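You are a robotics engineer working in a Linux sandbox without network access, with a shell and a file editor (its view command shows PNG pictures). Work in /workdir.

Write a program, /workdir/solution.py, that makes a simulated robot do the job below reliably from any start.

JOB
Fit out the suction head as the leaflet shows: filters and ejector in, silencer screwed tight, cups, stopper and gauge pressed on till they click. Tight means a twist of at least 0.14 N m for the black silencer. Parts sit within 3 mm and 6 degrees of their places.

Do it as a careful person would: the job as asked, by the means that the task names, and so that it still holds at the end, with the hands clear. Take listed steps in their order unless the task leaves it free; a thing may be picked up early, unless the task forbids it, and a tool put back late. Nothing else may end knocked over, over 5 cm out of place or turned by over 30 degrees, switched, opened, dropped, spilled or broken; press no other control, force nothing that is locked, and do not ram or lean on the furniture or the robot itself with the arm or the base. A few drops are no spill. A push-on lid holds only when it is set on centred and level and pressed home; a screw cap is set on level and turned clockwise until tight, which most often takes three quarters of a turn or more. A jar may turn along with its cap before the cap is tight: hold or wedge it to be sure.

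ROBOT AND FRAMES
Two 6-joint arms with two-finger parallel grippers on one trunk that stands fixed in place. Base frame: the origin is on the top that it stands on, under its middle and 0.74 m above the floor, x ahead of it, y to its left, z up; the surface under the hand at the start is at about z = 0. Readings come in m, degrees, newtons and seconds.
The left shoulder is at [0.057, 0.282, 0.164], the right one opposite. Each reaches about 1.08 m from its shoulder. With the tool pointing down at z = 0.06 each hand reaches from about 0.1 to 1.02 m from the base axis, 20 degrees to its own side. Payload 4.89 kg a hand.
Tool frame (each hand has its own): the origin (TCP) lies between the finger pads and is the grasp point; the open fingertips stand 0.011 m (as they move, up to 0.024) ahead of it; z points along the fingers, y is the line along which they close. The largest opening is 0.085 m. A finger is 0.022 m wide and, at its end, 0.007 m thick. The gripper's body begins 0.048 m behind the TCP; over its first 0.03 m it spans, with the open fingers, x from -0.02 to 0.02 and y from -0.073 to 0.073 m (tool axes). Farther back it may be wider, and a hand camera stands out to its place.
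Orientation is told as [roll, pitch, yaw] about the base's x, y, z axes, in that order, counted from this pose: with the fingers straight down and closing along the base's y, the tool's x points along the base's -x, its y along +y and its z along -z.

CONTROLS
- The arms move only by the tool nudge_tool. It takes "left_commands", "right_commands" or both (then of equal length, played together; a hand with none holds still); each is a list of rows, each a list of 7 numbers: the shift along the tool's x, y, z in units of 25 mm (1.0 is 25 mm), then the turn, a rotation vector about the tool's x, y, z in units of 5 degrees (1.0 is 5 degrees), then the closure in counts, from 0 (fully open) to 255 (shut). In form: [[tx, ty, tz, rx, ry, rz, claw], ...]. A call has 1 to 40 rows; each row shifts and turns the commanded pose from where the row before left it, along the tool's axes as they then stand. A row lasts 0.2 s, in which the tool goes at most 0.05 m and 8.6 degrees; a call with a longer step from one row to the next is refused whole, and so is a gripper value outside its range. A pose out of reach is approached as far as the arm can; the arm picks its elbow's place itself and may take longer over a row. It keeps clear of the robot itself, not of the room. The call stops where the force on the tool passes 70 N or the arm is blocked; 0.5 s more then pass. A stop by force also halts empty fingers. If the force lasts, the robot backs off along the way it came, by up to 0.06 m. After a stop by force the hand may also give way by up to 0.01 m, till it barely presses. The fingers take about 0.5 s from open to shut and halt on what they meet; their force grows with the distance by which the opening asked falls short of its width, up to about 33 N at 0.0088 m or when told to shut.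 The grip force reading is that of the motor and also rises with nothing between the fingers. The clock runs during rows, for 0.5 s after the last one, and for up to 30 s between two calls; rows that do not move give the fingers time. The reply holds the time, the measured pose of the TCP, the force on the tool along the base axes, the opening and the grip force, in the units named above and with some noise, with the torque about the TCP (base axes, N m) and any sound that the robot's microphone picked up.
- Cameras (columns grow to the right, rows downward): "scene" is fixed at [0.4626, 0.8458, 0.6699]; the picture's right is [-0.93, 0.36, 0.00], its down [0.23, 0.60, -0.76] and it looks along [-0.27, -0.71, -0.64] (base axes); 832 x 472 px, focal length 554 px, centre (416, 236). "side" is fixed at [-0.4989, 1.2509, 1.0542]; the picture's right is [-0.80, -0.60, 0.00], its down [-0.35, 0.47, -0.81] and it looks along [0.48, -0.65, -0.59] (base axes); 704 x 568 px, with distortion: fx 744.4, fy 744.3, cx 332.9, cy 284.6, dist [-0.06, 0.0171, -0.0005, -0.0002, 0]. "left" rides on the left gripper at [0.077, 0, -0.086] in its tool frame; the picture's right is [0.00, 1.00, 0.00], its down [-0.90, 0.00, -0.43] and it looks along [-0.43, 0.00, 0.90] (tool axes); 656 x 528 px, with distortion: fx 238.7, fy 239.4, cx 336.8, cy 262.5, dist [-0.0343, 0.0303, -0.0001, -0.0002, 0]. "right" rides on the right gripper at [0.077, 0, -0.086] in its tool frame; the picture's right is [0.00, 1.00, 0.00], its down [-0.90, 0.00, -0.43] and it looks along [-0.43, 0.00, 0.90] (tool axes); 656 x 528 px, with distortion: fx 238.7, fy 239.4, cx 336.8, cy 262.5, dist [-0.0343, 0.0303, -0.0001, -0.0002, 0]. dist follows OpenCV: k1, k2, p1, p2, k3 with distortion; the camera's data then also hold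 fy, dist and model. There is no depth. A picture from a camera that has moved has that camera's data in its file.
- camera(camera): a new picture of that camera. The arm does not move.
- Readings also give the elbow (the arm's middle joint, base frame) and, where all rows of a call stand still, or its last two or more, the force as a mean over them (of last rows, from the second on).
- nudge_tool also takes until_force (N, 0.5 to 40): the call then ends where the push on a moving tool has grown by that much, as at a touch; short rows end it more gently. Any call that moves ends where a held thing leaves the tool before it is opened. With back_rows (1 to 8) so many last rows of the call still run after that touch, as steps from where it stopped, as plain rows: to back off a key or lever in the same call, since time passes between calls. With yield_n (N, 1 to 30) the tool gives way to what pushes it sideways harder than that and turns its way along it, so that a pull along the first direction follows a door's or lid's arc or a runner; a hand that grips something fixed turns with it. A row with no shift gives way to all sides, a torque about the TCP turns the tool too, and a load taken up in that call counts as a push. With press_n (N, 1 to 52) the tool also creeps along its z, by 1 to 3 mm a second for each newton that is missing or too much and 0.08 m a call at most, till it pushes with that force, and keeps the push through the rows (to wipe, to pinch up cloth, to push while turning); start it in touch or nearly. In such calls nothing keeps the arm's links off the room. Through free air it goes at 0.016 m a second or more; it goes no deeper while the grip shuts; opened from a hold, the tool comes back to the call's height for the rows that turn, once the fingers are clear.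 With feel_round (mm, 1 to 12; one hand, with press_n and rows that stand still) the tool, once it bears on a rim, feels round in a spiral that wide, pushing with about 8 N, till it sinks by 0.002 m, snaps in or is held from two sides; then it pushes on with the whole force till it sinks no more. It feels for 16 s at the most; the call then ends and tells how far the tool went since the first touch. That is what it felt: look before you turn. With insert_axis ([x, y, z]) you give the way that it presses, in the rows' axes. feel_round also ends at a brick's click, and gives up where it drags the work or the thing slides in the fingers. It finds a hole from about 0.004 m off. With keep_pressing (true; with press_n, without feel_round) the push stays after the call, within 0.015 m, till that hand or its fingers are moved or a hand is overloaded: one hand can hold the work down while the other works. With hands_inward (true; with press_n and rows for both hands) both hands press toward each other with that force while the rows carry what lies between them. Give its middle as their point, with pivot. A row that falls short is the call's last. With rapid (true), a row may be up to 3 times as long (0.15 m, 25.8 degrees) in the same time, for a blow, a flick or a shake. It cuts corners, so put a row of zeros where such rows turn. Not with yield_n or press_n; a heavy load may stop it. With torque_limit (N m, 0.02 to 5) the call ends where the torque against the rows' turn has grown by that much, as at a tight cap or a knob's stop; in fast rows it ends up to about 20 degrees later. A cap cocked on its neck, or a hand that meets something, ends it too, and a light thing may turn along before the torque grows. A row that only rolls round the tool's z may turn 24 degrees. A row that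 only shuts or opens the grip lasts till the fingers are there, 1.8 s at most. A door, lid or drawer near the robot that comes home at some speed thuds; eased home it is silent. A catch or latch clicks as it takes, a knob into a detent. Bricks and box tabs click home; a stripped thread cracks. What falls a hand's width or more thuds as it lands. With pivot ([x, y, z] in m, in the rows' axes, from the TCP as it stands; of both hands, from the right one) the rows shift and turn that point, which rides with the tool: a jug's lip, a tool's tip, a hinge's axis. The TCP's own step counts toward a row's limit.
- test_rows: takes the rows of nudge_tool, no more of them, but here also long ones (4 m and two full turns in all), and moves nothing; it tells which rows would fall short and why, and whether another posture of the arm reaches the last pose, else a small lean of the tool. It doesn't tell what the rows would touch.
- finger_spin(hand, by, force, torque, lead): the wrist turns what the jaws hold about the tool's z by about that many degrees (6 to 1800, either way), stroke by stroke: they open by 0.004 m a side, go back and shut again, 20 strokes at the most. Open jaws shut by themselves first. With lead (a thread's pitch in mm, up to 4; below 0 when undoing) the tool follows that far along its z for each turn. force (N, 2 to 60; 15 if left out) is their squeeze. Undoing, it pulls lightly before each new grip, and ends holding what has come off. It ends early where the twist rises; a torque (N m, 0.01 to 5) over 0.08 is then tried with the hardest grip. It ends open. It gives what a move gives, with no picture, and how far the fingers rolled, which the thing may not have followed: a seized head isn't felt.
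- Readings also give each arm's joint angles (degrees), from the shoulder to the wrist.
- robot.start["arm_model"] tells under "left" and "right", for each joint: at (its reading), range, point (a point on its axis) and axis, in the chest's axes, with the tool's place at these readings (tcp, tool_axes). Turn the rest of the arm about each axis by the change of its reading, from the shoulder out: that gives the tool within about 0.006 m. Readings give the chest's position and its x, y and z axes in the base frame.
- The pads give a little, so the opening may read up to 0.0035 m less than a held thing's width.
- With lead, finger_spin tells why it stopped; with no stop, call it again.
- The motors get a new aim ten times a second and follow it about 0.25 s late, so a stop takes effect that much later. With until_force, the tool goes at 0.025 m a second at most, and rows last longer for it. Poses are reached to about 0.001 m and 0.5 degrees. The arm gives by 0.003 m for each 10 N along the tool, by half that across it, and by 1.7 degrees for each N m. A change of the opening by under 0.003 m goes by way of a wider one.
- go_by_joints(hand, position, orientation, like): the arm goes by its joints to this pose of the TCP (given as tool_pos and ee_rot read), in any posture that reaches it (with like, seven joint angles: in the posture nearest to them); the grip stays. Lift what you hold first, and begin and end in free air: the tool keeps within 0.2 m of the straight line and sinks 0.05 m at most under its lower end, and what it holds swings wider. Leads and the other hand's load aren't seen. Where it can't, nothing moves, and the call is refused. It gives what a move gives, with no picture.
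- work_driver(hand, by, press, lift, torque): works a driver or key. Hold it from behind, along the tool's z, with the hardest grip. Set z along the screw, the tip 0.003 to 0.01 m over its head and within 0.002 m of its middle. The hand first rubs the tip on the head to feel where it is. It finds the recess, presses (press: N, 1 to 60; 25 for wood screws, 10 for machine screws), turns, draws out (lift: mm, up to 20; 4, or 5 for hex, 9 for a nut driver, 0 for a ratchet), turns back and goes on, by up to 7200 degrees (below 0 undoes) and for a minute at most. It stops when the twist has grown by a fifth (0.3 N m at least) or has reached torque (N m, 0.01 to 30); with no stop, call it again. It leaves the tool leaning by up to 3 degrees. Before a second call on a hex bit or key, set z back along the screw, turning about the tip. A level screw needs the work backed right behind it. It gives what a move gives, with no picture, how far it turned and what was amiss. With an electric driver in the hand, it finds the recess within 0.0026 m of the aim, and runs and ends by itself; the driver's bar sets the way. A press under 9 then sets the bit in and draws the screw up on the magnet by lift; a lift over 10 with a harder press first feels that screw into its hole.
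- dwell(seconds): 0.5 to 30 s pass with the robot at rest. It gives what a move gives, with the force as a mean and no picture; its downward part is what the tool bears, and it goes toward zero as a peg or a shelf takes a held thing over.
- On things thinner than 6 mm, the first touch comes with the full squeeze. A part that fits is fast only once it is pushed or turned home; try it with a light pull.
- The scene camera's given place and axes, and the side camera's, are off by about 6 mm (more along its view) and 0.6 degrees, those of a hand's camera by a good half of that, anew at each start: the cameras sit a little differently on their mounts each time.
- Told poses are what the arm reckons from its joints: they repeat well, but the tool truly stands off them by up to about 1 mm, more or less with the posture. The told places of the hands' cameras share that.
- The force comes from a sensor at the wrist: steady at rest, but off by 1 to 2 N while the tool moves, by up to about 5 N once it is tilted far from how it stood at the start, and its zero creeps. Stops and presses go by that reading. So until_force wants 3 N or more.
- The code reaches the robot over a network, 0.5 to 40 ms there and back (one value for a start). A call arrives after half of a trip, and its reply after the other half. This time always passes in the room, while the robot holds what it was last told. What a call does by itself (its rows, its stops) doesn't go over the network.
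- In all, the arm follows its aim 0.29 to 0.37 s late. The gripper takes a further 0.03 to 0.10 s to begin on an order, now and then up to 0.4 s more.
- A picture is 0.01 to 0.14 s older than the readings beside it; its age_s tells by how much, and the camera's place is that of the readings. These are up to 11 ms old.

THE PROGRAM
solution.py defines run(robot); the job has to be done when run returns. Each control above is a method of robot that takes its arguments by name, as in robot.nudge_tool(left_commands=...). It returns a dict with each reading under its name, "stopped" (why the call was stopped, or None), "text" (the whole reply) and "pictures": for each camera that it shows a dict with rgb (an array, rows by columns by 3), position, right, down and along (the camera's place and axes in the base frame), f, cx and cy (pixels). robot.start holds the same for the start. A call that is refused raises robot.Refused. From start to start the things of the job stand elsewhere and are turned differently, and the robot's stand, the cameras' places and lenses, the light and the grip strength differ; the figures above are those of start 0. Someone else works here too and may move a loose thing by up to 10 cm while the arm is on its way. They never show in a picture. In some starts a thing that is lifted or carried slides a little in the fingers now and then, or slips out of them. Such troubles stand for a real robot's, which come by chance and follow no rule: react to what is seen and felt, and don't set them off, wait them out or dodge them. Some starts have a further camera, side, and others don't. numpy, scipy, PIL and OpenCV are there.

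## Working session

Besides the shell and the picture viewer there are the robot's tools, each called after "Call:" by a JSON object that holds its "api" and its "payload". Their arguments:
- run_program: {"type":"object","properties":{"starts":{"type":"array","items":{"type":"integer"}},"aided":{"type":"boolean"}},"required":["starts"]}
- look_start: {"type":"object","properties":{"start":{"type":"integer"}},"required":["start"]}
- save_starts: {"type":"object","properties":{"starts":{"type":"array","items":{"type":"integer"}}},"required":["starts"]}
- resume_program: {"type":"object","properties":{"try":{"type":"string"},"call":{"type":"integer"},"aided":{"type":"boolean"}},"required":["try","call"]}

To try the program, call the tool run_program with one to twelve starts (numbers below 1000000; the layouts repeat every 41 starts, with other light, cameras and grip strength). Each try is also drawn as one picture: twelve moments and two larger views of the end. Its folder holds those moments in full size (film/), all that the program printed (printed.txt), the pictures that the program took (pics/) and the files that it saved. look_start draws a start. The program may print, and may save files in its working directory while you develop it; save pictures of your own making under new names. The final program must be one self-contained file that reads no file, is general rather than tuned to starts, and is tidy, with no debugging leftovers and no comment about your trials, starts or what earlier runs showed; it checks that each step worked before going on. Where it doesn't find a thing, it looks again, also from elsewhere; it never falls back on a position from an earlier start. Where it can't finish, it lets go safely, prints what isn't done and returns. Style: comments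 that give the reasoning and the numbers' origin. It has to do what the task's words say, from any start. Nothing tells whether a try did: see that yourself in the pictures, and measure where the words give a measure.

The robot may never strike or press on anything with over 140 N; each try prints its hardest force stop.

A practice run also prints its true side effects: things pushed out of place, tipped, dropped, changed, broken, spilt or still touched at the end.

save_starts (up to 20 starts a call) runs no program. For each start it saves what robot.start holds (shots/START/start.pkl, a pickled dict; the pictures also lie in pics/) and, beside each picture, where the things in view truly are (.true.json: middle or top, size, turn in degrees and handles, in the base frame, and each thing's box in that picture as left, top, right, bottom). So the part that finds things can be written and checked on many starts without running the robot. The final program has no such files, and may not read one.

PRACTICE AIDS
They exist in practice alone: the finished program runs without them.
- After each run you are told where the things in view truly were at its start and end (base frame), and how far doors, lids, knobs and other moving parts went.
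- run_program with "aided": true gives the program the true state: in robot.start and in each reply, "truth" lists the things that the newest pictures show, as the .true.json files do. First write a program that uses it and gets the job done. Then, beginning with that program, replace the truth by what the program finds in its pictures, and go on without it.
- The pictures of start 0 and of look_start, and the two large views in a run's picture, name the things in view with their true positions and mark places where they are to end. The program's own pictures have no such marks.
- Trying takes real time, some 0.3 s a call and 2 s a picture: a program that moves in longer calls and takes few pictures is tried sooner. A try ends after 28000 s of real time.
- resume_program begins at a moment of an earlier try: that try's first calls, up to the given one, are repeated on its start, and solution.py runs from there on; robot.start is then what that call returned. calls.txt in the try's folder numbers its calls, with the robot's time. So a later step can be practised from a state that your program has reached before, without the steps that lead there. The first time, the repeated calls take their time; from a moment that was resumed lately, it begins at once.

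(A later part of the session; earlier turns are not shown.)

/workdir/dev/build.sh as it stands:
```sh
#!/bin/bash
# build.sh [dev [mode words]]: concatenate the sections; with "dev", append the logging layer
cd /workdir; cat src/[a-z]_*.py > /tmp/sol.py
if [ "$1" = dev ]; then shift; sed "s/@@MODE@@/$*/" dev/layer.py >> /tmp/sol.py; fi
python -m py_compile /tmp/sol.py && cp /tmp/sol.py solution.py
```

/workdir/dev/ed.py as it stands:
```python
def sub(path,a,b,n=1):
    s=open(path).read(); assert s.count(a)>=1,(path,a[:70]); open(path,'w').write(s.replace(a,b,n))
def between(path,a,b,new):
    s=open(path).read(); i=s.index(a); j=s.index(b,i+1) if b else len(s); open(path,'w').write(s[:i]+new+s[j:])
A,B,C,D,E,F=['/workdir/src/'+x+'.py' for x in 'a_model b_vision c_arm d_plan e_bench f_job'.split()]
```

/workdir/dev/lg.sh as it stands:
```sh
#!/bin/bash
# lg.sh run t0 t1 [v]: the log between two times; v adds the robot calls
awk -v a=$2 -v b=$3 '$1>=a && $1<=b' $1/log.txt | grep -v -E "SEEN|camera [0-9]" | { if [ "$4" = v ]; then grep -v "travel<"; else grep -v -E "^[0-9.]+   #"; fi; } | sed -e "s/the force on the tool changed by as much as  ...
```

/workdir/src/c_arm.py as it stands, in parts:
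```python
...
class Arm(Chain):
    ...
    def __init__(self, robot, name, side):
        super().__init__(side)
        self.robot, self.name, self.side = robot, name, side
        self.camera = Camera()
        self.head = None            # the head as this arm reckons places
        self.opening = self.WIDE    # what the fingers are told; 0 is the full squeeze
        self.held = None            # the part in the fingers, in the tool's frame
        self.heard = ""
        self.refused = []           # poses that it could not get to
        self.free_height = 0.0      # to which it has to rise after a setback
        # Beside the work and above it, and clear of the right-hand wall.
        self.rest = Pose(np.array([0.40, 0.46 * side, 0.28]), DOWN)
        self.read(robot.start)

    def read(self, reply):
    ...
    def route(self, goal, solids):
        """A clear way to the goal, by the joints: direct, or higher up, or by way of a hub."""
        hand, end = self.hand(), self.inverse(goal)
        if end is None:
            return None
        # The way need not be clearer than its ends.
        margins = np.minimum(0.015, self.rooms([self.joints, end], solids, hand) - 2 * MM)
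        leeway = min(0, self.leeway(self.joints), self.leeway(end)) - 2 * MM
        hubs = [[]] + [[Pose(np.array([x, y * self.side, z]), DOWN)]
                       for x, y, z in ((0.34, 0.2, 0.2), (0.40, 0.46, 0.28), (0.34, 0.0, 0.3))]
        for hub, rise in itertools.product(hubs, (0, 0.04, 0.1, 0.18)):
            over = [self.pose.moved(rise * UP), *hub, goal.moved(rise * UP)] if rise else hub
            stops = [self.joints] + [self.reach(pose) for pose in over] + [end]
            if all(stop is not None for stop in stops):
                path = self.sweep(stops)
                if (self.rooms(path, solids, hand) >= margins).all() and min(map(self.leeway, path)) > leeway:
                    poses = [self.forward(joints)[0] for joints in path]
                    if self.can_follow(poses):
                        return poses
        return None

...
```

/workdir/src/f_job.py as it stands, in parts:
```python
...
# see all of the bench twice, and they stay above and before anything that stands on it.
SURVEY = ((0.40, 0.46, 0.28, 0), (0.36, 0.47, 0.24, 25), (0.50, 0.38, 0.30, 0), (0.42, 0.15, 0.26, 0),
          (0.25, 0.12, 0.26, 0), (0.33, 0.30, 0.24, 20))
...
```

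View /tmp/a.png

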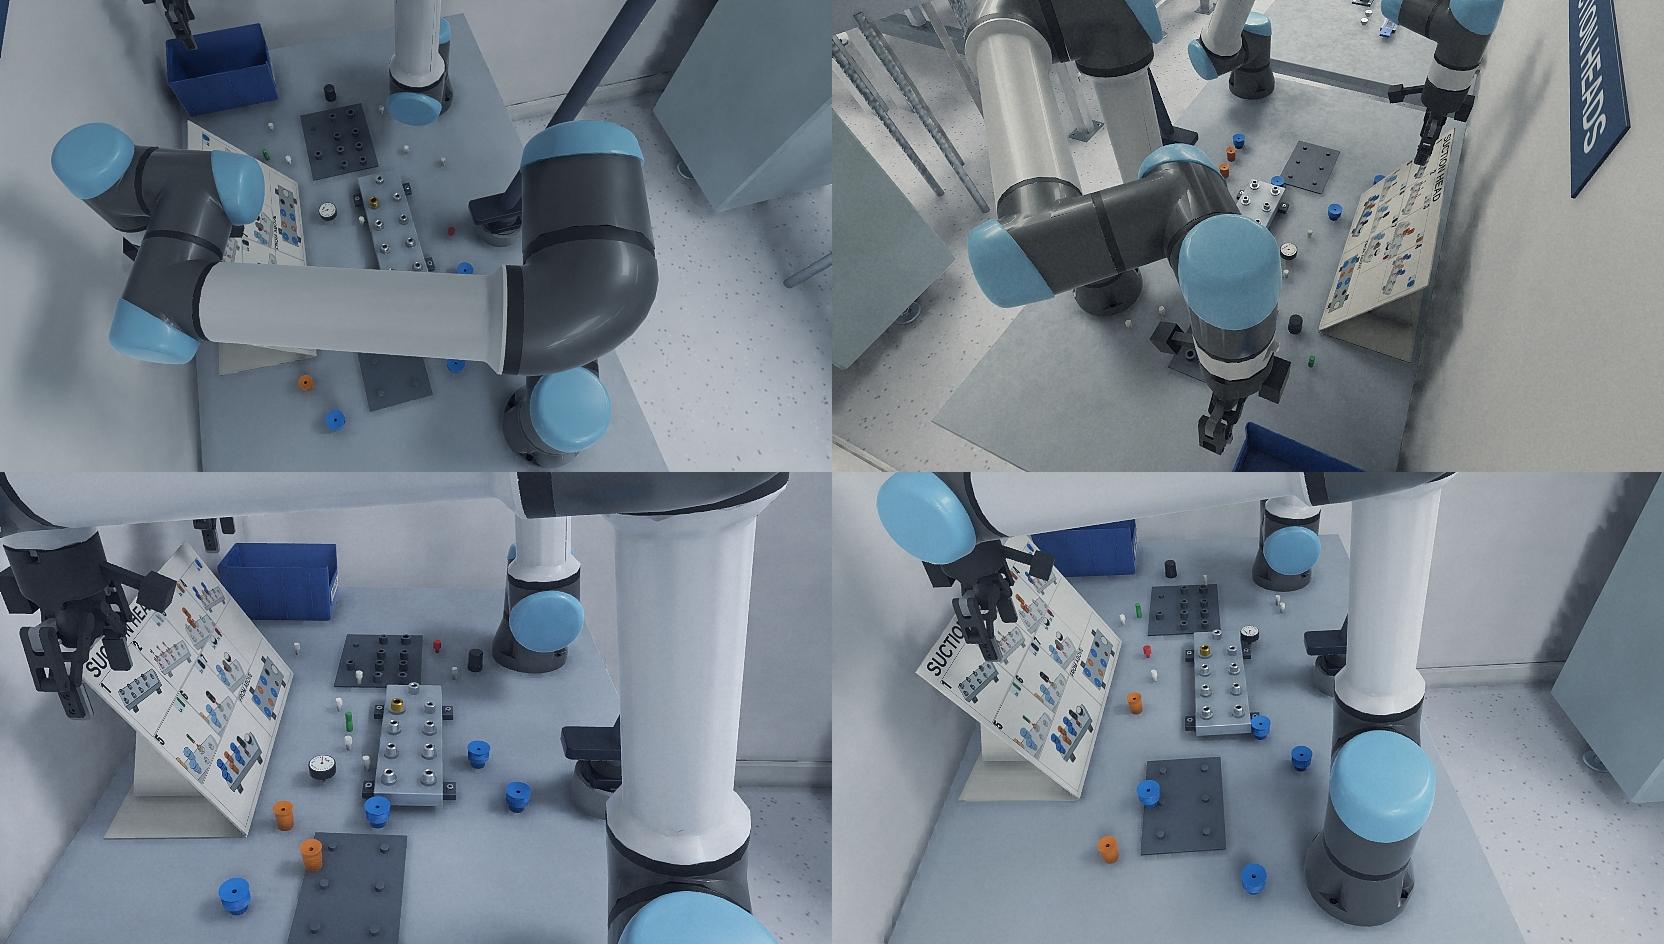

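```bash
cd /workdir && python - <<'EOF'
exec(open('dev/ed.py').read())
sub(C,'[0.40, 0.46 * side, 0.28]','[0.40, 0.43 * side, 0.28]')
sub(C,'(0.40, 0.46, 0.28), (0.34, 0.0, 0.3)','(0.40, 0.43, 0.28), (0.34, 0.0, 0.3)')
sub(F,'((0.40, 0.46, 0.28, 0), (0.36, 0.47, 0.24, 25)','((0.40, 0.43, 0.28, 0), (0.37, 0.44, 0.24, 25)')
EOF
sed -n '/# Finding a part/,/def check_hold/p' src/f_job.py; sed -n '/def fit_one/,$p' src/f_job.py
```

```text
    # Finding a part

    def plan_sweep(self, near):
        """Cover the bench in cells that one look takes in, outward from this place."""
        low, high = self.bench.bounds()
        spots = grid(np.linspace(low[0] + 0.11, high[0] - 0.1, 3), np.linspace(low[1] + 0.11, high[1] - 0.11, 6), [0.015])
        self.unsearched = sorted(spots[clearance(self.bench.screens + TRUNK, spots, 0.01) > 0],
                                 key=lambda spot: np.linalg.norm(spot - near))
        self.sweeps += 1

    def nearer(self, spot):
        """The arm on that side of the bench; in the middle, the one at work."""
        return self.active if abs(spot[1]) < 0.12 else self.arms[int(spot[1] < 0)]

    def failures_at(self, part):
        return 2 * count_at(self.unseen, part) + count_at(self.tried, part)

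    def search(self, spot):
        """Look over the bench round a spot. Each sweep looks from another side."""
        try:
            views = self.look_at(spot, FAR, self.nearer(spot), turn(UP, 90 * self.sweeps) @ DOWN)
        except Setback:
            return
        self.bench.note(self.scan(views, spot, 0.14))

    def candidate(self, kind):
        """The part to go for next, searching if none is known."""
        def cost(part):
            """Sure parts first, and of those the lying ones, while the head is still open."""
            return (self.failures_at(part) + 6 * max(0.45 - part.fit, 0) + 0.3 * (part.axis[2] > 0.7)
                    + np.linalg.norm(part.centre - self.active.pose.p))

        if self.lost is not None:
            self.search(self.lost * [1, 1, 0] + 0.015 * UP)
        while True:
            # What keeps failing has to wait till the bench has been searched for others.
            patience = 4 * (1 + self.sweeps - bool(self.unsearched))
            parts = [part for part in self.bench.loose if part.kind is kind and self.failures_at(part) < patience]
            near, self.lost = self.active.pose.p if self.lost is None else self.lost, None
            if parts:
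                return min(parts, key=cost)
            if self.unsearched:
                self.search(self.unsearched.pop(0))
            elif self.sweeps < 3:
                self.plan_sweep(near)
            else:
                raise Stuck(f"no further {kind.name} is to be found")

    def inspect(self, kind):
        """A part of this kind as seen from close by just now."""
        bench = self.bench
        while True:
            part = self.candidate(kind)
            site, failures = bench.site(part, part, 2 * MM), self.failures_at(part)
            rough = plan_move(site, site, {arm: 0.3 * (arm is not self.active) for arm in self.arms})
            arm, like = (rough.arm, rough.pick.R) if rough else (self.nearer(part.centre), DOWN)
            self.unseen.append(part.centre)
            # Each further look at the same place is from another side.
            views = self.look_at(part.centre, CLOSE, arm, turn(UP, 50 * failures) @ like)
            bench.forget(part)
            bench.note([seen for seen in self.scan(views, part.centre, 0.06) if seen.fit > bench.CREDIBLE])
            for seen in sorted(bench.loose, key=lambda seen: np.linalg.norm(seen.centre - part.centre)):
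                if seen.kind is kind and np.linalg.norm(seen.centre - part.centre) < 0.03:
                    bench.forget(seen)
                    if bench.port_under(seen) is None:
                        seen = identify(kind, views, seen.centre, bench.supports)
                    if seen.fit > bench.CREDIBLE:
                        bench.note([seen])
                    # A doubtful fit is taken only when the part has shown no better from other sides.
                    if seen.fit > max(bench.CREDIBLE, 0.32 - 0.03 * failures):
                        self.unseen.pop()
                        return seen
            if part.fit > 0.4:      # it has been moved, and will not be far
                self.lost = part.centre

    # Handling it

    def approach(self, part):
        """Plan what to do with the part, and bring the fingers over it."""
        costs = {arm: 1.5 * (arm is not self.active) for arm in self.arms}
        plan = self.bench.plan(part, costs, count_at(self.tried, part) > 2)
        if plan is None:
            raise Setback(f"there is no way to get at that {part.kind.name}")
        arm, lower, above = plan.arm, lifted(plan.pick, 0.05), hover(plan.pick, part)
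        arm.opening = SHUT if plan.aim == "shove" else part.kind.width + plan.play
        joints = arm.inverse(lower)
        clear = joints is not None and arm.room(joints, self.bench.solids(), arm.hand()) > 0.015
        self.go(arm, lower if clear else above)
        arm.free_height = above.p[2]
        return plan

    def descend(self, arm, pose):
        """Feel down to the pose. Should the part not be had from there, the next try differs."""
        arm.refused.append(pose)
        touched = arm.feel(pose, 5, 0.005)
        if np.linalg.norm(arm.pose.p - pose.p) > 3 * MM:
            raise Setback("the fingers could not get down to the part")
        return touched

    def shove(self, part, plan):
        arm = plan.arm
        self.descend(arm, plan.pick)
        arm.feel(plan.goal, 10, 0.003)
        self.bench.forget(part)
        self.lost = part.centre + arm.pose.p - plan.pick.p
        arm.slide(hover(arm.pose, part))

    def grip(self, part, plan):
        arm, kind = plan.arm, part.kind
        if self.descend(arm, plan.pick):
            arm.slide(lifted(arm.pose, 3 * MM))
        arm.set_fingers(0)
        if abs(arm.gap - kind.width) > 0.2 * kind.width + 2 * MM:
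            raise Setback(f"the fingers did not close on the {kind.name}")
        # The pads centre the part and square it up.
        seen = part.to_local(arm.pose)
        arm.held = Part(kind, seen.centre * [1, 0, 1], unit(seen.axis * [1, 0, 1]))
        arm.refused.pop()
        self.bench.forget(part)

    def check_hold(self, arm):
    def fit_one(self, kind):
        """Fit a part of this kind, or bring one a step nearer to that."""
        part = self.inspect(kind)
        port = self.bench.port_under(part)
        self.tried.append(part.centre)
        if port is not None and kind.fixing == "drop" and count_at(self.tried, part) < 2:
            return self.confirm(kind, port, [])
        plan = persist(self.approach, part)
        arm = plan.arm
        if plan.aim == "shove":
            return self.shove(part, plan)
        self.grip(part, plan)
        if plan.aim == "fasten":
            arm.heard = ""
            self.fasten(arm, aligned(arm.pose, arm.held, self.bench.seat(kind, port, arm.head)), arm.force[2])
        else:
            arm.slide(hover(plan.pick, part))
            self.tried = [spot for spot in self.tried if not count_at([spot], part)]
            if plan.aim != "fit":
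                return self.set_down(arm, plan.goal) if plan.aim == "turn" else self.put_aside(arm)
            self.insert(arm, plan.goal)
        self.confirm(kind, plan.goal, [] if kind.fixing == "drop" else [self.picture(arm)])

    def recover(self):
        """Bring the working hand back to free air, empty."""
        arm = self.active
        if arm.has_lost():
            arm.held, self.lost = None, arm.pose.p
        if not arm.held and not arm.opening:
            arm.set_fingers(min(arm.gap + PLAYS[1], arm.WIDE))
        if arm.pose.p[2] < arm.free_height - 2 * MM:
            arm.feel(lifted(arm.pose, arm.free_height - arm.pose.p[2]), 20, 0.005)
        if arm.held:
            self.put_aside(arm)

    def attempt(self, action, *arguments):
        """Do it; after a setback, get ready to go on."""
        try:
            return action(*arguments)
        except Setback as setback:
            print(f"Setback: {setback}.")
        for _ in range(3):
            try:
                return self.recover()
            except Setback as setback:
                print(f"Setback: {setback}.")

    def do_steps(self):
        for kind, ports in STEPS:
            self.unsearched, self.sweeps, self.unseen, self.tried = [], 0, [], []
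            for arm in self.arms:
                arm.refused = []
            for _ in range(3 * len(ports) + 10):
                if self.bench.open_ports(kind):
                    self.attempt(self.fit_one, kind)
            if self.bench.open_ports(kind):
                raise Stuck(f"a {kind.name} could not be fitted")

    def review(self):
        """Look at all that shows on the head once more: a later step may have upset it."""
        bench = self.bench
        for ports in ((END_PORT, PLAIN_PORT, BRASS_PORT), (3, 4, 5, 6, 7, 8)):
            middle = bench.head.to_world([*PORTS[list(ports), :2].mean(0), 0.06])
            views = self.look_at(middle, CLOSE + 0.03, self.active)
            for kind, port in list(bench.fitted):
                if port in ports and kind.fixing != "drop":
                    self.attempt(self.confirm, kind, port, views)

    def work(self):
        self.survey()
        self.do_steps()
        self.attempt(self.review)
        self.do_steps()

    def finish(self):
        self.attempt(self.recover)
        self.attempt(self.go, self.active, self.active.rest)
        left = [f"{len(self.bench.open_ports(kind))} x {kind.name}" for kind in KINDS if self.bench.open_ports(kind)]
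        print("Not done: " + ", ".join(left) + "." if left else "Done: all parts are fitted.")


def run(robot):
    job = Job(robot)
    try:
        job.work()
    except (Stuck, Setback, robot.Refused) as reason:
        print(f"Giving up: {reason}.")
    job.finish()
```

```bash
cd /workdir && dev/build.sh dev && du -sh runs && df -h /workdir | tail -1
```

```text
4.6G	runs
/dev/vda        252G  6.2G   75G   8% /
```

Call:
{"api": "run_program", "payload": {"starts": [3,12,15,17,10,20,26], "aided": true}}

```text
start 3: the program ran to its end; ended at 1179 s after 840 calls; force stops 0; side effects: none; picture: runs/016_start3/film.png
truly, at the start (base frame, m): white filter middle [0.223, -0.13, 0.012], turned -86.0 degrees; white filter middle [0.109, -0.053, 0.012], turned 156.0 degrees; white filter middle [0.477, -0.291, 0.012], turned -158.0 degrees; white filter middle [0.138, -0.304, 0.012], turned 87.0 degrees; white filter middle [0.442, -0.429, 0.012], turned 141.0 degrees; white filter middle [0.351, -0.033, 0.012], turned -170.0 degrees; green ejector cartridge middle [0.456, -0.18, 0.005], turned 99.0 degrees; large suction cup middle [0.569, 0.248, 0.017], turned 164.0 degrees; small suction cup middle [0.487, 0.322, 0.017], turned -77.0 degrees; large suction cup middle [0.175, 0.099, 0.017], turned -12.0 degrees; large suction cup middle [0.217, 0.174, 0.017], turned -142.0 degrees; small suction cup middle [0.207, 0.354, 0.017], turned -66.0 degrees; large suction cup middle [0.326, 0.16, 0.017], turned 8.0 degrees; black silencer middle [0.427, 0.037, 0.019], turned 115.0 degrees; red stopper middle [0.297, -0.421, 0.013], turned 93.0 degrees; vacuum gauge middle [0.391, -0.114, 0.017], turned -35.0 degrees
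truly, at the end (base frame, m): white filter middle [0.313, 0.055, 0.051], turned -40.0 degrees; white filter middle [0.257, 0.114, 0.051], turned -145.0 degrees; white filter middle [0.313, -0.004, 0.051], turned -113.0 degrees; white filter middle [0.313, 0.114, 0.051], turned -108.0 degrees; white filter middle [0.256, 0.055, 0.051], turned -85.0 degrees; white filter middle [0.257, -0.004, 0.051], turned -126.0 degrees; green ejector cartridge middle [0.311, -0.062, 0.054], turned -177.0 degrees; large suction cup middle [0.257, 0.114, 0.058], turned 48.0 degrees; small suction cup middle [0.313, 0.055, 0.058], turned -123.0 degrees; large suction cup middle [0.313, -0.004, 0.058], turned -11.0 degrees; large suction cup middle [0.257, -0.004, 0.058], turned -157.0 degrees; small suction cup middle [0.257, 0.055, 0.058], turned 144.0 degrees; large suction cup middle [0.313, 0.114, 0.058], turned 68.0 degrees; black silencer middle [0.311, -0.062, 0.06], turned 105.0 degrees; red stopper middle [0.257, -0.062, 0.051], turned -137.0 degrees; vacuum gauge middle [0.285, -0.118, 0.055], turned -35.0 degrees
457 Setback: there is no way to get at that filter.
954 Setback: the ejector cannot be put there as it is held.
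1179 Done: all parts are fitted.

start 12: the program ran to its end; ended at 850 s after 497 calls; force stops 0; side effects: none; picture: runs/016_start12/film.png
truly, at the start (base frame, m): white filter middle [0.243, -0.341, 0.012], turned -37.0 degrees; white filter middle [0.363, 0.009, 0.012], turned 9.0 degrees; white filter middle [0.357, -0.281, 0.018], turned -51.0 degrees; white filter middle [0.399, -0.002, 0.012], turned -87.0 degrees; white filter middle [0.21, -0.304, 0.012], turned -25.0 degrees; white filter middle [0.38, 0.062, 0.012], turned -99.0 degrees; green ejector cartridge middle [0.42, 0.079, 0.018], turned 7.0 degrees; large suction cup middle [0.45, 0.013, 0.017], turned 81.0 degrees; small suction cup middle [0.36, 0.493, 0.017], turned -23.0 degrees; large suction cup middle [0.181, 0.297, 0.017], turned -32.0 degrees; large suction cup middle [0.471, 0.433, 0.017], turned -31.0 degrees; small suction cup middle [0.459, 0.18, 0.017], turned -156.0 degrees; large suction cup middle [0.251, 0.292, 0.017], turned 62.0 degrees; black silencer middle [0.489, -0.221, 0.019], turned -11.0 degrees; red stopper middle [0.421, -0.394, 0.013], turned -164.0 degrees; vacuum gauge middle [0.277, -0.114, 0.013], turned -156.0 degrees
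truly, at the end (base frame, m): white filter middle [0.313, 0.164, 0.051], turned -20.0 degrees; white filter middle [0.257, 0.046, 0.051], turned 23.0 degrees; white filter middle [0.257, 0.105, 0.051], turned -65.0 degrees; white filter middle [0.313, 0.047, 0.051], turned -74.0 degrees; white filter middle [0.313, 0.105, 0.051], turned -39.0 degrees; white filter middle [0.257, 0.164, 0.051], turned -85.0 degrees; green ejector cartridge middle [0.311, -0.012, 0.054], turned -8.0 degrees; large suction cup middle [0.257, 0.046, 0.058], turned 66.0 degrees; small suction cup middle [0.313, 0.105, 0.058], turned -98.0 degrees; large suction cup middle [0.257, 0.164, 0.058], turned -107.0 degrees; large suction cup middle [0.313, 0.164, 0.058], turned -76.0 degrees; small suction cup middle [0.257, 0.105, 0.058], turned -172.0 degrees; large suction cup middle [0.313, 0.046, 0.058], turned -76.0 degrees; black silencer middle [0.311, -0.012, 0.06], turned 24.0 degrees; red stopper middle [0.257, -0.012, 0.051], turned -59.0 degrees; vacuum gauge middle [0.285, -0.068, 0.055], turned 70.0 degrees
850 Done: all parts are fitted.

start 15: the program ran to its end; ended at 877 s after 524 calls; force stops 0; side effects: none; picture: runs/016_start15/film.png
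truly, at the start (base frame, m): white filter middle [0.213, 0.035, 0.012], turned -63.0 degrees; white filter middle [0.102, -0.206, 0.012], turned 120.0 degrees; white filter middle [0.468, -0.195, 0.012], turned 117.0 degrees; white filter middle [0.515, -0.263, 0.012], turned 172.0 degrees; white filter middle [0.362, -0.029, 0.009], turned 117.0 degrees; white filter middle [0.42, -0.151, 0.018], turned 104.0 degrees; green ejector cartridge middle [0.37, -0.325, 0.018], turned 107.0 degrees; large suction cup middle [0.482, 0.426, 0.017], turned -80.0 degrees; small suction cup middle [0.421, 0.303, 0.017], turned 138.0 degrees; large suction cup middle [0.259, 0.309, 0.017], turned 38.0 degrees; large suction cup middle [0.32, 0.567, 0.017], turned -16.0 degrees; small suction cup middle [0.427, 0.039, 0.017], turned -33.0 degrees; large suction cup middle [0.371, 0.202, 0.017], turned -26.0 degrees; black silencer middle [0.421, -0.018, 0.022], turned -75.0 degrees; red stopper middle [0.484, -0.151, 0.013], turned -6.0 degrees; vacuum gauge middle [0.182, -0.028, 0.017], turned -122.0 degrees
truly, at the end (base frame, m): white filter middle [0.313, 0.146, 0.051], turned -122.0 degrees; white filter middle [0.257, 0.263, 0.051], turned 60.0 degrees; white filter middle [0.313, 0.264, 0.051], turned 7.0 degrees; white filter middle [0.257, 0.146, 0.051], turned 60.0 degrees; white filter middle [0.258, 0.205, 0.051], turned 179.0 degrees; green ejector cartridge middle [0.311, 0.088, 0.054], turned 152.0 degrees; large suction cup middle [0.257, 0.264, 0.058], turned -65.0 degrees; small suction cup middle [0.257, 0.205, 0.058], turned 139.0 degrees; large suction cup middle [0.313, 0.146, 0.058], turned -83.0 degrees; large suction cup middle [0.313, 0.264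, 0.058], turned -76.0 degrees; small suction cup middle [0.313, 0.205, 0.058], turned -3.0 degrees; large suction cup middle [0.257, 0.146, 0.058], turned -41.0 degrees; black silencer middle [0.311, 0.088, 0.06], turned -111.0 degrees; red stopper middle [0.257, 0.088, 0.051], turned 38.0 degrees; vacuum gauge middle [0.285, 0.032, 0.055], turned -137.0 degrees; cup board middle [0.355, 0.425, 0.007], turned -90.0 degrees
877 Done: all parts are fitted.

start 17: the program ran to its end; ended at 1631 s after 1023 calls; force stops 0; side effects: none; picture: runs/016_start17/film.png
truly, at the start (base frame, m): white filter middle [0.153, -0.106, 0.012], turned 72.0 degrees; white filter middle [0.386, -0.096, 0.012], turned -49.0 degrees; white filter middle [0.427, -0.203, 0.012], turned -100.0 degrees; white filter middle [0.181, -0.313, 0.012], turned -158.0 degrees; white filter middle [0.438, -0.358, 0.018], turned -8.0 degrees; white filter middle [0.42, -0.136, 0.012], turned -128.0 degrees; green ejector cartridge middle [0.215, -0.239, 0.018], turned 77.0 degrees; large suction cup middle [0.415, 0.101, 0.016], turned -9.0 degrees; small suction cup middle [0.387, 0.048, 0.017], turned 134.0 degrees; large suction cup middle [0.351, -0.029, 0.017], turned -164.0 degrees; large suction cup middle [0.241, 0.28, 0.017], turned 34.0 degrees; small suction cup middle [0.377, -0.189, 0.017], turned 97.0 degrees; large suction cup middle [0.45, 0.046, 0.017], turned 44.0 degrees; black silencer middle [0.214, -0.408, 0.019], turned -22.0 degrees; red stopper middle [0.383, -0.322, 0.019], turned -97.0 degrees; vacuum gauge middle [0.369, -0.284, 0.024], turned 87.0 degrees
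truly, at the end (base frame, m): white filter middle [0.257, 0.064, 0.051], turned 87.0 degrees; white filter middle [0.257, 0.005, 0.051], turned -33.0 degrees; white filter middle [0.257, -0.054, 0.051], turned -70.0 degrees; white filter middle [0.313, -0.053, 0.051], turned 52.0 degrees; white filter middle [0.313, 0.005, 0.051], turned -98.0 degrees; green ejector cartridge middle [0.311, -0.112, 0.054], turned 167.0 degrees; large suction cup middle [0.257, -0.054, 0.058], turned -13.0 degrees; small suction cup middle [0.257, 0.005, 0.058], turned 148.0 degrees; large suction cup middle [0.313, -0.054, 0.058], turned 150.0 degrees; large suction cup middle [0.313, 0.064, 0.058], turned -87.0 degrees; small suction cup middle [0.313, 0.005, 0.058], turned 157.0 degrees; large suction cup middle [0.257, 0.064, 0.058], turned 29.0 degrees; black silencer middle [0.311, -0.112, 0.06], turned 103.0 degrees; red stopper middle [0.257, -0.112, 0.051], turned 81.0 degrees; vacuum gauge middle [0.285, -0.168, 0.055], turned 109.0 degrees; filter board middle [0.367, -0.337, 0.011], turned -80.0 degrees
1631 Done: all parts are fitted.

start 10: the program ran to its end; ended at 839 s after 522 calls; force stops 0; side effects: none; picture: runs/016_start10/film.png
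truly, at the start (base frame, m): white filter middle [0.074, -0.198, 0.012], turned -92.0 degrees; white filter middle [0.181, -0.395, 0.012], turned -77.0 degrees; white filter middle [0.432, -0.3, 0.012], turned 78.0 degrees; white filter middle [0.15, -0.255, 0.012], turned -175.0 degrees; white filter middle [0.296, -0.09, 0.012], turned -177.0 degrees; white filter middle [0.459, -0.411, 0.012], turned -37.0 degrees; green ejector cartridge middle [0.482, -0.326, 0.018], turned -163.0 degrees; large suction cup middle [0.186, 0.273, 0.017], turned -141.0 degrees; small suction cup middle [0.473, 0.236, 0.017], turned -146.0 degrees; large suction cup middle [0.373, 0.057, 0.017], turned -138.0 degrees; large suction cup middle [0.111, 0.093, 0.017], turned 31.0 degrees; small suction cup middle [0.196, 0.147, 0.017], turned -56.0 degrees; large suction cup middle [0.43, 0.317, 0.017], turned 130.0 degrees; black silencer middle [0.297, -0.48, 0.019], turned 123.0 degrees; red stopper middle [0.109, -0.01, 0.013], turned -91.0 degrees; vacuum gauge middle [0.365, -0.126, 0.017], turned 54.0 degrees
truly, at the end (base frame, m): white filter middle [0.207, 0.064, 0.051], turned -63.0 degrees; white filter middle [0.263, -0.053, 0.051], turned 123.0 degrees; white filter middle [0.263, 0.064, 0.051], turned 172.0 degrees; white filter middle [0.207, -0.054, 0.051], turned -132.0 degrees; white filter middle [0.263, 0.005, 0.051], turned 21.0 degrees; green ejector cartridge middle [0.261, -0.112, 0.054], turned -148.0 degrees; large suction cup middle [0.207, 0.064, 0.058], turned 69.0 degrees; small suction cup middle [0.263, 0.005, 0.058], turned -175.0 degrees; large suction cup middle [0.207, -0.054, 0.058], turned -168.0 degrees; large suction cup middle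 [0.263, -0.054, 0.058], turned 46.0 degrees; small suction cup middle [0.207, 0.005, 0.058], turned -87.0 degrees; large suction cup middle [0.263, 0.064, 0.058], turned 86.0 degrees; black silencer middle [0.261, -0.112, 0.06], turned -100.0 degrees; red stopper middle [0.207, -0.112, 0.051], turned 108.0 degrees; vacuum gauge middle [0.235, -0.168, 0.055], turned 54.0 degrees; filter board middle [0.305, -0.335, 0.011], turned -90.0 degrees
838 Done: all parts are fitted.

start 20: the program ran to its end; ended at 1021 s after 635 calls; force stops 0; side effects: none; picture: runs/016_start20/film.png
truly, at the start (base frame, m): white filter middle [0.24, -0.33, 0.012], turned 67.0 degrees; white filter middle [0.432, -0.112, 0.012], turned -126.0 degrees; white filter middle [0.302, -0.313, 0.012], turned 154.0 degrees; white filter middle [0.419, -0.244, 0.012], turned 72.0 degrees; white filter middle [0.158, -0.49, 0.012], turned -22.0 degrees; white filter middle [0.206, -0.435, 0.012], turned 108.0 degrees; green ejector cartridge middle [0.536, -0.423, 0.018], turned 95.0 degrees; large suction cup middle [0.55, 0.116, 0.017], turned 162.0 degrees; small suction cup middle [0.152, 0.005, 0.017], turned 112.0 degrees; large suction cup middle [0.141, 0.13, 0.017], turned -33.0 degrees; large suction cup middle [0.468, -0.028, 0.017], turned -25.0 degrees; small suction cup middle [0.142, 0.072, 0.017], turned -90.0 degrees; large suction cup middle [0.302, 0.01, 0.017], turned -86.0 degrees; black silencer middle [0.48, -0.358, 0.019], turned -98.0 degrees; red stopper middle [0.395, -0.612, 0.013], turned -45.0 degrees; vacuum gauge middle [0.404, -0.19, 0.017], turned -121.0 degrees
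truly, at the end (base frame, m): white filter middle [0.313, -0.036, 0.051], turned 82.0 degrees; white filter middle [0.257, -0.154, 0.051], turned -126.0 degrees; white filter middle [0.313, -0.096, 0.051], turned -86.0 degrees; white filter middle [0.313, -0.155, 0.051], turned 102.0 degrees; white filter middle [0.257, -0.037, 0.051], turned -28.0 degrees; green ejector cartridge middle [0.311, -0.212, 0.054], turned 124.0 degrees; large suction cup middle [0.313, -0.036, 0.058], turned -168.0 degrees; small suction cup middle [0.257, -0.095, 0.058], turned 111.0 degrees; large suction cup middle [0.257, -0.036, 0.058], turned -34.0 degrees; large suction cup middle [0.313, -0.154, 0.058], turned -54.0 degrees; small suction cup middle [0.313, -0.095, 0.058], turned -98.0 degrees; large suction cup middle [0.257, -0.154, 0.058], turned -54.0 degrees; black silencer middle [0.311, -0.212, 0.06], turned -66.0 degrees; red stopper middle [0.257, -0.212, 0.051], turned 30.0 degrees; vacuum gauge middle [0.285, -0.268, 0.055], turned -107.0 degrees; filter board middle [0.355, -0.435, 0.011], turned -90.0 degrees
1021 Done: all parts are fitted.

start 26: the program ran to its end; ended at 755 s after 478 calls; force stops 0; side effects: none; picture: runs/016_start26/film.png
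truly, at the start (base frame, m): white filter middle [0.352, -0.051, 0.012], turned -14.0 degrees; white filter middle [0.212, -0.32, 0.012], turned -76.0 degrees; white filter middle [0.386, -0.1, 0.012], turned -142.0 degrees; white filter middle [0.388, -0.292, 0.018], turned 8.0 degrees; white filter middle [0.415, -0.209, 0.012], turned -94.0 degrees; white filter middle [0.525, -0.407, 0.012], turned -174.0 degrees; green ejector cartridge middle [0.39, -0.152, 0.018], turned 156.0 degrees; large suction cup middle [0.326, 0.061, 0.017], turned -63.0 degrees; small suction cup middle [0.402, 0.145, 0.023], turned 165.0 degrees; large suction cup middle [0.132, 0.026, 0.017], turned 127.0 degrees; large suction cup middle [0.181, -0.07, 0.017], turned -65.0 degrees; small suction cup middle [0.453, 0.07, 0.017], turned -46.0 degrees; large suction cup middle [0.482, 0.208, 0.017], turned -43.0 degrees; black silencer middle [0.171, -0.361, 0.019], turned 94.0 degrees; red stopper middle [0.244, -0.423, 0.013], turned 1.0 degrees; vacuum gauge middle [0.414, -0.025, 0.017], turned -40.0 degrees
truly, at the end (base frame, m): white filter middle [0.257, -0.104, 0.051], turned 16.0 degrees; white filter middle [0.313, 0.013, 0.051], turned -77.0 degrees; white filter middle [0.257, -0.045, 0.051], turned -127.0 degrees; white filter middle [0.258, 0.014, 0.051], turned 52.0 degrees; white filter middle [0.313, -0.104, 0.051], turned -78.0 degrees; white filter middle [0.313, -0.046, 0.051], turned -110.0 degrees; green ejector cartridge middle [0.311, -0.163, 0.054], turned 171.0 degrees; large suction cup middle [0.257, -0.104, 0.058], turned -33.0 degrees; small suction cup middle [0.313, -0.045, 0.058], turned 135.0 degrees; large suction cup middle [0.257,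 0.014, 0.058], turned 112.0 degrees; large suction cup middle [0.313, -0.104, 0.058], turned -50.0 degrees; small suction cup middle [0.257, -0.045, 0.058], turned -46.0 degrees; large suction cup middle [0.313, 0.014, 0.058], turned -74.0 degrees; black silencer middle [0.311, -0.162, 0.06], turned -55.0 degrees; red stopper middle [0.257, -0.162, 0.051], turned 16.0 degrees; vacuum gauge middle [0.285, -0.218, 0.055], turned -52.0 degrees
755 Done: all parts are fitted.
```

```bash
cd /workdir; grep -E "CAND|INSP|PLAN|PRINT|TEST|leant" runs/016_start17/log.txt | cut -c1-170 | awk '$1>560'
```

```text
563.0 CAND filter (283.0,-172.3,54.5) T129 h84 f0.13
603.0 CAND filter (183.3,-697.9,12.2) T0 h0 f0.05
611.5 CAND filter (181.4,-312.5,12.2) T0 h0 f0.27
648.7 CAND filter (241.8,-79.9,32.2) T102 h89 f0.06
666.8 CAND filter (268.2,-117.3,55.6) T36 h21 f0.05
674.4 CAND filter (236.0,-34.8,12.3) T0 h0 f0.05
710.0 CAND filter (97.1,-234.4,6.1) T90 h175 f0.05
720.1 CAND filter (139.0,-233.4,12.2) T0 h0 f0.05
725.7 CAND filter (48.0,-307.1,12.2) T0 h0 f0.05
734.0 CAND filter (181.5,-312.9,12.2) T0 h0 f0.14
738.5 INSP filter (180.9,-312.2,12.2) T0 h0 f0.26 err(-0.1,0.8,0.3) trueT0
738.5 PLAN right fit cost5.5 lean30 hold(0.8,0.0,27.1) play14 tilt30 goal 8
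770.8 CAND small cup (387.9,48.5,16.8) T0 h0 f0.69
774.6 INSP small cup (386.7,48.7,16.8) T0 h0 f0.57 err(-0.3,0.7,-0.2) trueT0
774.6 PLAN right fit cost0.6 lean0 hold(0.0,0.0,22.7) play14 tilt0 goal 5
809.7 CAND small cup (376.7,-188.5,16.8) T0 h0 f0.76
814.1 INSP small cup (376.6,-188.4,16.8) T0 h0 f0.61 err(-0.4,0.6,-0.2) trueT0
814.1 PLAN right fit cost0.4 lean0 hold(0.0,0.0,22.7) play14 tilt0 goal 6
845.4 CAND large cup (414.5,101.8,16.4) T87 h-83 f0.86
854.9 INSP large cup (415.2,101.9,16.4) T87 h-83 f0.64 err(0.2,0.9,0.4) trueT85
854.9 PLAN left fit cost4.4 lean-60 hold(5.8,0.0,22.1) play14 tilt27 goal 3
883.1 CAND large cup (351.8,-27.5,16.7) T0 h0 f0.73
888.5 INSP large cup (352.2,-28.2,17.3) T0 h0 f0.69 err(1.2,0.8,0.3) trueT0
888.5 PLAN left fit cost0.9 lean0 hold(0.0,0.0,22.0) play14 tilt0 goal 4
913.5 CAND large cup (450.5,47.1,16.8) T0 h0 f0.92
917.7 INSP large cup (450.9,46.7,16.8) T0 h0 f0.84 err(0.9,0.7,-0.2) trueT0
917.7 PLAN left fit cost0.5 lean0 hold(0.0,0.0,22.0) play14 tilt0 goal 7
939.3 CAND large cup (241.7,281.7,16.8) T0 h0 f0.84
945.9 INSP large cup (241.9,281.6,16.8) T0 h0 f0.88 err(0.9,1.6,-0.2) trueT0
945.9 PLAN left fit cost0.8 lean-15 hold(1.7,0.0,21.8) play14 tilt15 goal 8
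971.0 CAND ejector (215.2,-238.0,18.0) T0 h0 f0.87
979.0 INSP ejector (215.2,-238.4,18.0) T0 h0 f0.85 err(0.2,0.6,0.0) trueT0
979.0 PLAN right fit cost1.2 lean-15 hold(2.2,0.0,29.7) play14 tilt15 goal 2
1007.2 CAND silencer (345.9,-160.5,8.7) T87 h95 f0.38
1011.4 CAND silencer (344.6,50.5,4.7) T79 h-86 f0.38
1021.1 CAND silencer (214.2,-407.0,19.0) T0 h0 f0.95
1029.5 INSP silencer (214.1,-406.6,19.0) T0 h0 f0.87 err(0.1,1.4,0.0) trueT0
1029.5 PLAN right turn cost1.9 lean-30 hold(1.5,0.0,23.5) play14 tilt30 goal silencer (360.0,-500.0,19.0) T0 h0 f0.00
1053.0 CAND silencer (360.0,-500.0,19.0) T0 h0 f1.00
1057.0 INSP silencer (360.0,-499.7,19.0) T0 h0 f0.47 err(-1.0,1.3,0.0) trueT0
1057.0 PLAN right fit cost0.3 lean0 hold(0.0,0.0,23.9) play14 tilt0 goal 2
1170.6 CAND stopper (382.5,-321.1,19.0) T180 h-76 f0.62
1176.9 INSP stopper (374.8,-317.9,19.6) T178 h122 f0.91 err(-0.2,0.1,0.6) trueT180
1176.9 PLAN right turn cost6.3 lean-135 hold(-3.1,0.0,17.6) play14 tilt43 goal stopper (420.0,-160.0,17.2) T115 h0 f0.00
1209.0 CAND stopper (420.0,-160.0,17.2) T115 h0 f1.00
1212.4 INSP stopper (416.0,-157.7,7.8) T90 h-3 f0.80 err(0.0,1.3,-0.2) trueT90
1212.4 PLAN right turn cost1.2 lean-90 hold(5.5,0.0,21.5) play14 tilt0 goal stopper (420.0,-160.0,7.8) T90 h45 f0.00
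1234.1 CAND stopper (420.0,-160.0,7.8) T90 h45 f1.00
1237.2 INSP stopper (419.2,-158.6,7.8) T90 h44 f0.76 err(-0.8,0.4,-0.2) trueT90
1237.2 PLAN right turn cost7.4 lean60 hold(-0.8,0.0,24.2) play14 tilt30 goal stopper (420.0,-160.0,13.0) T0 h0 f0.00
1278.5 CAND stopper (420.0,-160.0,13.0) T0 h0 f1.00
1291.3 CAND stopper (410.5,-188.7,13.0) T180 h0 f0.86
1298.0 INSP stopper (411.1,-188.5,13.0) T180 h-39 f0.84 err(0.1,0.5,0.0) trueT180
1298.0 PLAN right turn cost5.3 lean-135 hold(-3.1,0.0,17.6) play14 tilt45 goal stopper (420.0,-160.0,17.2) T115 h0 f0.00
1326.3 CAND stopper (420.0,-160.0,17.2) T115 h0 f1.00
1333.8 INSP stopper (416.4,-156.2,7.8) T90 h0 f0.85 err(-0.6,0.8,-0.2) trueT90
1333.8 PLAN right turn cost1.2 lean-90 hold(5.5,0.0,21.5) play14 tilt0 goal stopper (440.0,-140.0,7.8) T90 h45 f0.00
1365.4 CAND stopper (440.0,-140.0,7.8) T90 h45 f1.00
1368.8 INSP stopper (438.3,-138.8,7.8) T90 h44 f0.85 err(-0.7,1.2,-0.2) trueT90
1368.8 PLAN right turn cost7.5 lean60 hold(-0.8,0.0,24.2) play14 tilt30 goal stopper (440.0,-140.0,13.0) T0 h0 f0.00
1401.7 CAND stopper (440.0,-140.0,13.0) T0 h0 f1.00
1406.8 INSP stopper (437.0,-153.8,7.8) T90 h-103 f0.77 err(0.0,1.2,-0.2) trueT90
1406.8 PLAN right turn cost7.2 lean60 hold(-0.8,0.0,24.2) play14 tilt30 goal stopper (440.0,-140.0,13.0) T0 h0 f0.00
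1434.2 CAND stopper (440.0,-140.0,13.0) T0 h0 f1.00
1445.2 CAND stopper (427.1,-178.1,13.0) T180 h-91 f0.75
1452.6 INSP stopper (427.7,-177.5,13.0) T180 h37 f0.90 err(-0.3,0.5,0.0) trueT180
1452.6 PLAN right turn cost5.8 lean135 hold(3.1,0.0,17.6) play14 tilt45 goal stopper (420.0,-140.0,17.2) T115 h0 f0.00
1481.9 CAND stopper (420.0,-140.0,17.2) T115 h0 f1.00
1489.3 INSP stopper (413.7,-134.9,7.8) T90 h-12 f0.84 err(-0.3,1.1,-0.2) trueT90
1489.3 PLAN right turn cost1.2 lean-90 hold(5.5,0.0,21.5) play14 tilt0 goal stopper (420.0,-140.0,7.8) T90 h45 f0.00
1514.7 CAND stopper (420.0,-140.0,7.8) T90 h45 f1.00
1518.1 INSP stopper (421.5,-139.0,7.8) T90 h44 f0.85 err(-0.5,1.0,-0.2) trueT90
1518.1 PLAN right turn cost7.4 lean-45 hold(-0.1,0.0,25.4) play14 tilt45 goal stopper (420.0,-140.0,13.0) T0 h0 f0.00
1546.1 CAND stopper (420.0,-140.0,13.0) T0 h0 f1.00
1552.5 INSP stopper (421.5,-140.9,13.0) T0 h0 f0.83 err(-0.5,1.1,0.0) trueT0
1552.5 PLAN right fit cost1.6 lean0 hold(0.0,0.0,25.5) play14 tilt0 goal 1
1575.8 CAND gauge (380.0,-209.0,19.9) T90 h78 f0.26
1580.8 INSP gauge (378.9,-208.3,19.9) T90 h76 f0.40 err(-0.1,1.7,-0.1) trueT92
1580.8 PLAN right fit cost4.4 lean-60 hold(7.4,0.0,22.5) play14 tilt30 goal 0
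1631.4 PRINT Done: all parts are fitted.
```

```bash
cd /workdir && W=170 dev/lg.sh runs/016_start3 300 560 | grep -v -E "HOLD|SITS"; echo; W=190 dev/lg.sh runs/016_start3 840 1060 | grep -v -E "SITS"
```

```text
301.6 CAND filter (72.1,-650.7,5.8) T80 h-176 f0.05
305.5 CAND filter (121.1,632.0,12.2) T0 h0 f0.05
315.8 CAND filter (670.3,612.9,12.2) T0 h0 f0.05
326.8 CAND filter (514.4,620.6,12.2) T0 h0 f0.05
331.8 CAND filter (469.7,632.5,14.0) T44 h80 f0.05
335.4 CAND filter (700.7,633.1,14.8) T43 h78 f0.05
347.3 CAND filter (292.4,589.9,11.8) T128 h150 f0.05
352.8 CAND filter (282.4,631.2,12.2) T0 h0 f0.05
358.6 CAND filter (250.2,643.2,12.2) T0 h0 f0.05
383.5 CAND filter (200.6,646.2,22.8) T19 h-148 f0.05
391.0 CAND filter (38.0,509.8,12.2) T0 h0 f0.05
405.2 CAND filter (146.0,431.8,12.2) T132 h-61 f0.05
412.2 CAND filter (175.3,460.2,6.1) T90 h26 f0.05
416.5 CAND filter (142.0,399.8,12.2) T0 h0 f0.05
420.9 CAND filter (20.0,337.9,11.0) T43 h-121 f0.05
428.7 CAND filter (20.0,263.8,12.2) T0 h0 f0.05
441.7 CAND filter (250.8,0.7,46.3) T65 h23 f0.14
456.7 INSP filter (256.8,-3.9,50.9) T0 h0 f0.52 err(-0.2,0.1,-0.1) trueT0
456.7 PLAN none
456.7 PRINT Setback: there is no way to get at that filter.
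456.7 CAND filter (256.8,-3.9,50.9) T0 h0 f0.52
475.9 CAND filter (314.8,66.6,48.4) T43 h-100 f0.25
489.7 CAND filter (346.4,50.1,12.2) T0 h0 f0.05
500.0 CAND filter (234.2,-12.5,9.3) T1 h157 f0.05
510.8 CAND filter (19.2,216.3,10.7) T46 h150 f0.05
517.8 CAND filter (20.0,183.8,12.2) T0 h0 f0.05
521.4 CAND filter (20.0,59.8,12.2) T0 h0 f0.05
531.3 CAND filter (226.6,-58.2,5.8) T80 h-83 f0.09
544.2 CAND filter (255.9,-59.0,53.3) T81 h-57 f0.05
549.2 CAND filter (230.4,14.1,12.3) T108 h96 f0.05

845.3 HOLD large cup kept f0.87 was err(-0.3,-0.0,-0.8) trueT0 T0 seen err(-0.2,-0.0,-0.3) T0 gap33.9
854.0 CAND large cup (222.6,141.4,48.0) T106 h-55 f0.05
857.5 CAND large cup (189.8,56.9,16.0) T70 h82 f0.05
863.0 CAND large cup (326.4,159.2,16.3) T0 h0 f0.05
872.5 INSP large cup (326.3,159.3,17.0) T0 h0 f0.77 err(0.3,-0.7,-0.0) trueT0
872.5 PLAN left fit cost0.4 lean0 hold(0.0,0.0,22.0) play14 tilt0 goal 8
884.8 HOLD large cup kept f0.89 was err(0.4,-0.6,0.6) trueT0 T0 seen err(-0.1,-0.5,0.6) T0 gap34.5
893.3 CAND ejector (455.9,-180.0,4.5) T90 h9 f0.81
900.8 INSP ejector (455.8,-180.1,4.8) T90 h9 f0.86 err(-0.2,-0.1,-0.2) trueT90
900.8 PLAN right turn cost3.5 lean-90 hold(8.5,0.0,21.5) play14 tilt0 goal ejector (440.0,-140.0,5.3) T90 h90 f0.00
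917.6 HOLD ejector was err(0.7,-0.8,-1.2) trueT91 T90 gap10.7
926.4 CAND ejector (440.0,-140.0,5.3) T90 h90 f1.00
929.7 INSP ejector (439.8,-139.7,5.3) T90 h90 f0.89 err(-1.2,-0.7,0.3) trueT90
929.7 PLAN right turn cost11.3 lean60 hold(-0.4,0.0,25.7) play14 tilt30 goal ejector (420.0,-40.0,18.0) T0 h0 f0.00
953.6 PRINT Setback: the ejector cannot be put there as it is held.
957.9 HOLD ejector was err(-0.1,0.9,-0.0) trueT2 T0 gap10.7
966.5 CAND ejector (440.0,-140.0,18.0) T0 h0 f1.00
971.9 INSP ejector (439.6,-141.7,18.0) T0 h0 f0.86 err(-0.4,-0.7,0.0) trueT0
971.9 PLAN right fit cost0.8 lean0 hold(0.0,0.0,27.0) play14 tilt0 goal 2
984.8 HOLD ejector was err(-0.9,-0.1,-0.1) trueT1 T0 gap10.7
995.5 CAND silencer (427.7,37.0,19.0) T0 h0 f0.93
999.7 INSP silencer (426.8,36.9,19.0) T0 h0 f0.80 err(-0.2,-0.1,0.0) trueT0
999.7 PLAN right fit cost0.6 lean0 hold(0.0,0.0,23.9) play14 tilt0 goal 2
1012.7 HOLD silencer kept f0.82 was err(-0.0,-0.5,0.2) trueT0 T0 seen err(0.2,-0.2,-0.6) T3 gap28.4
```

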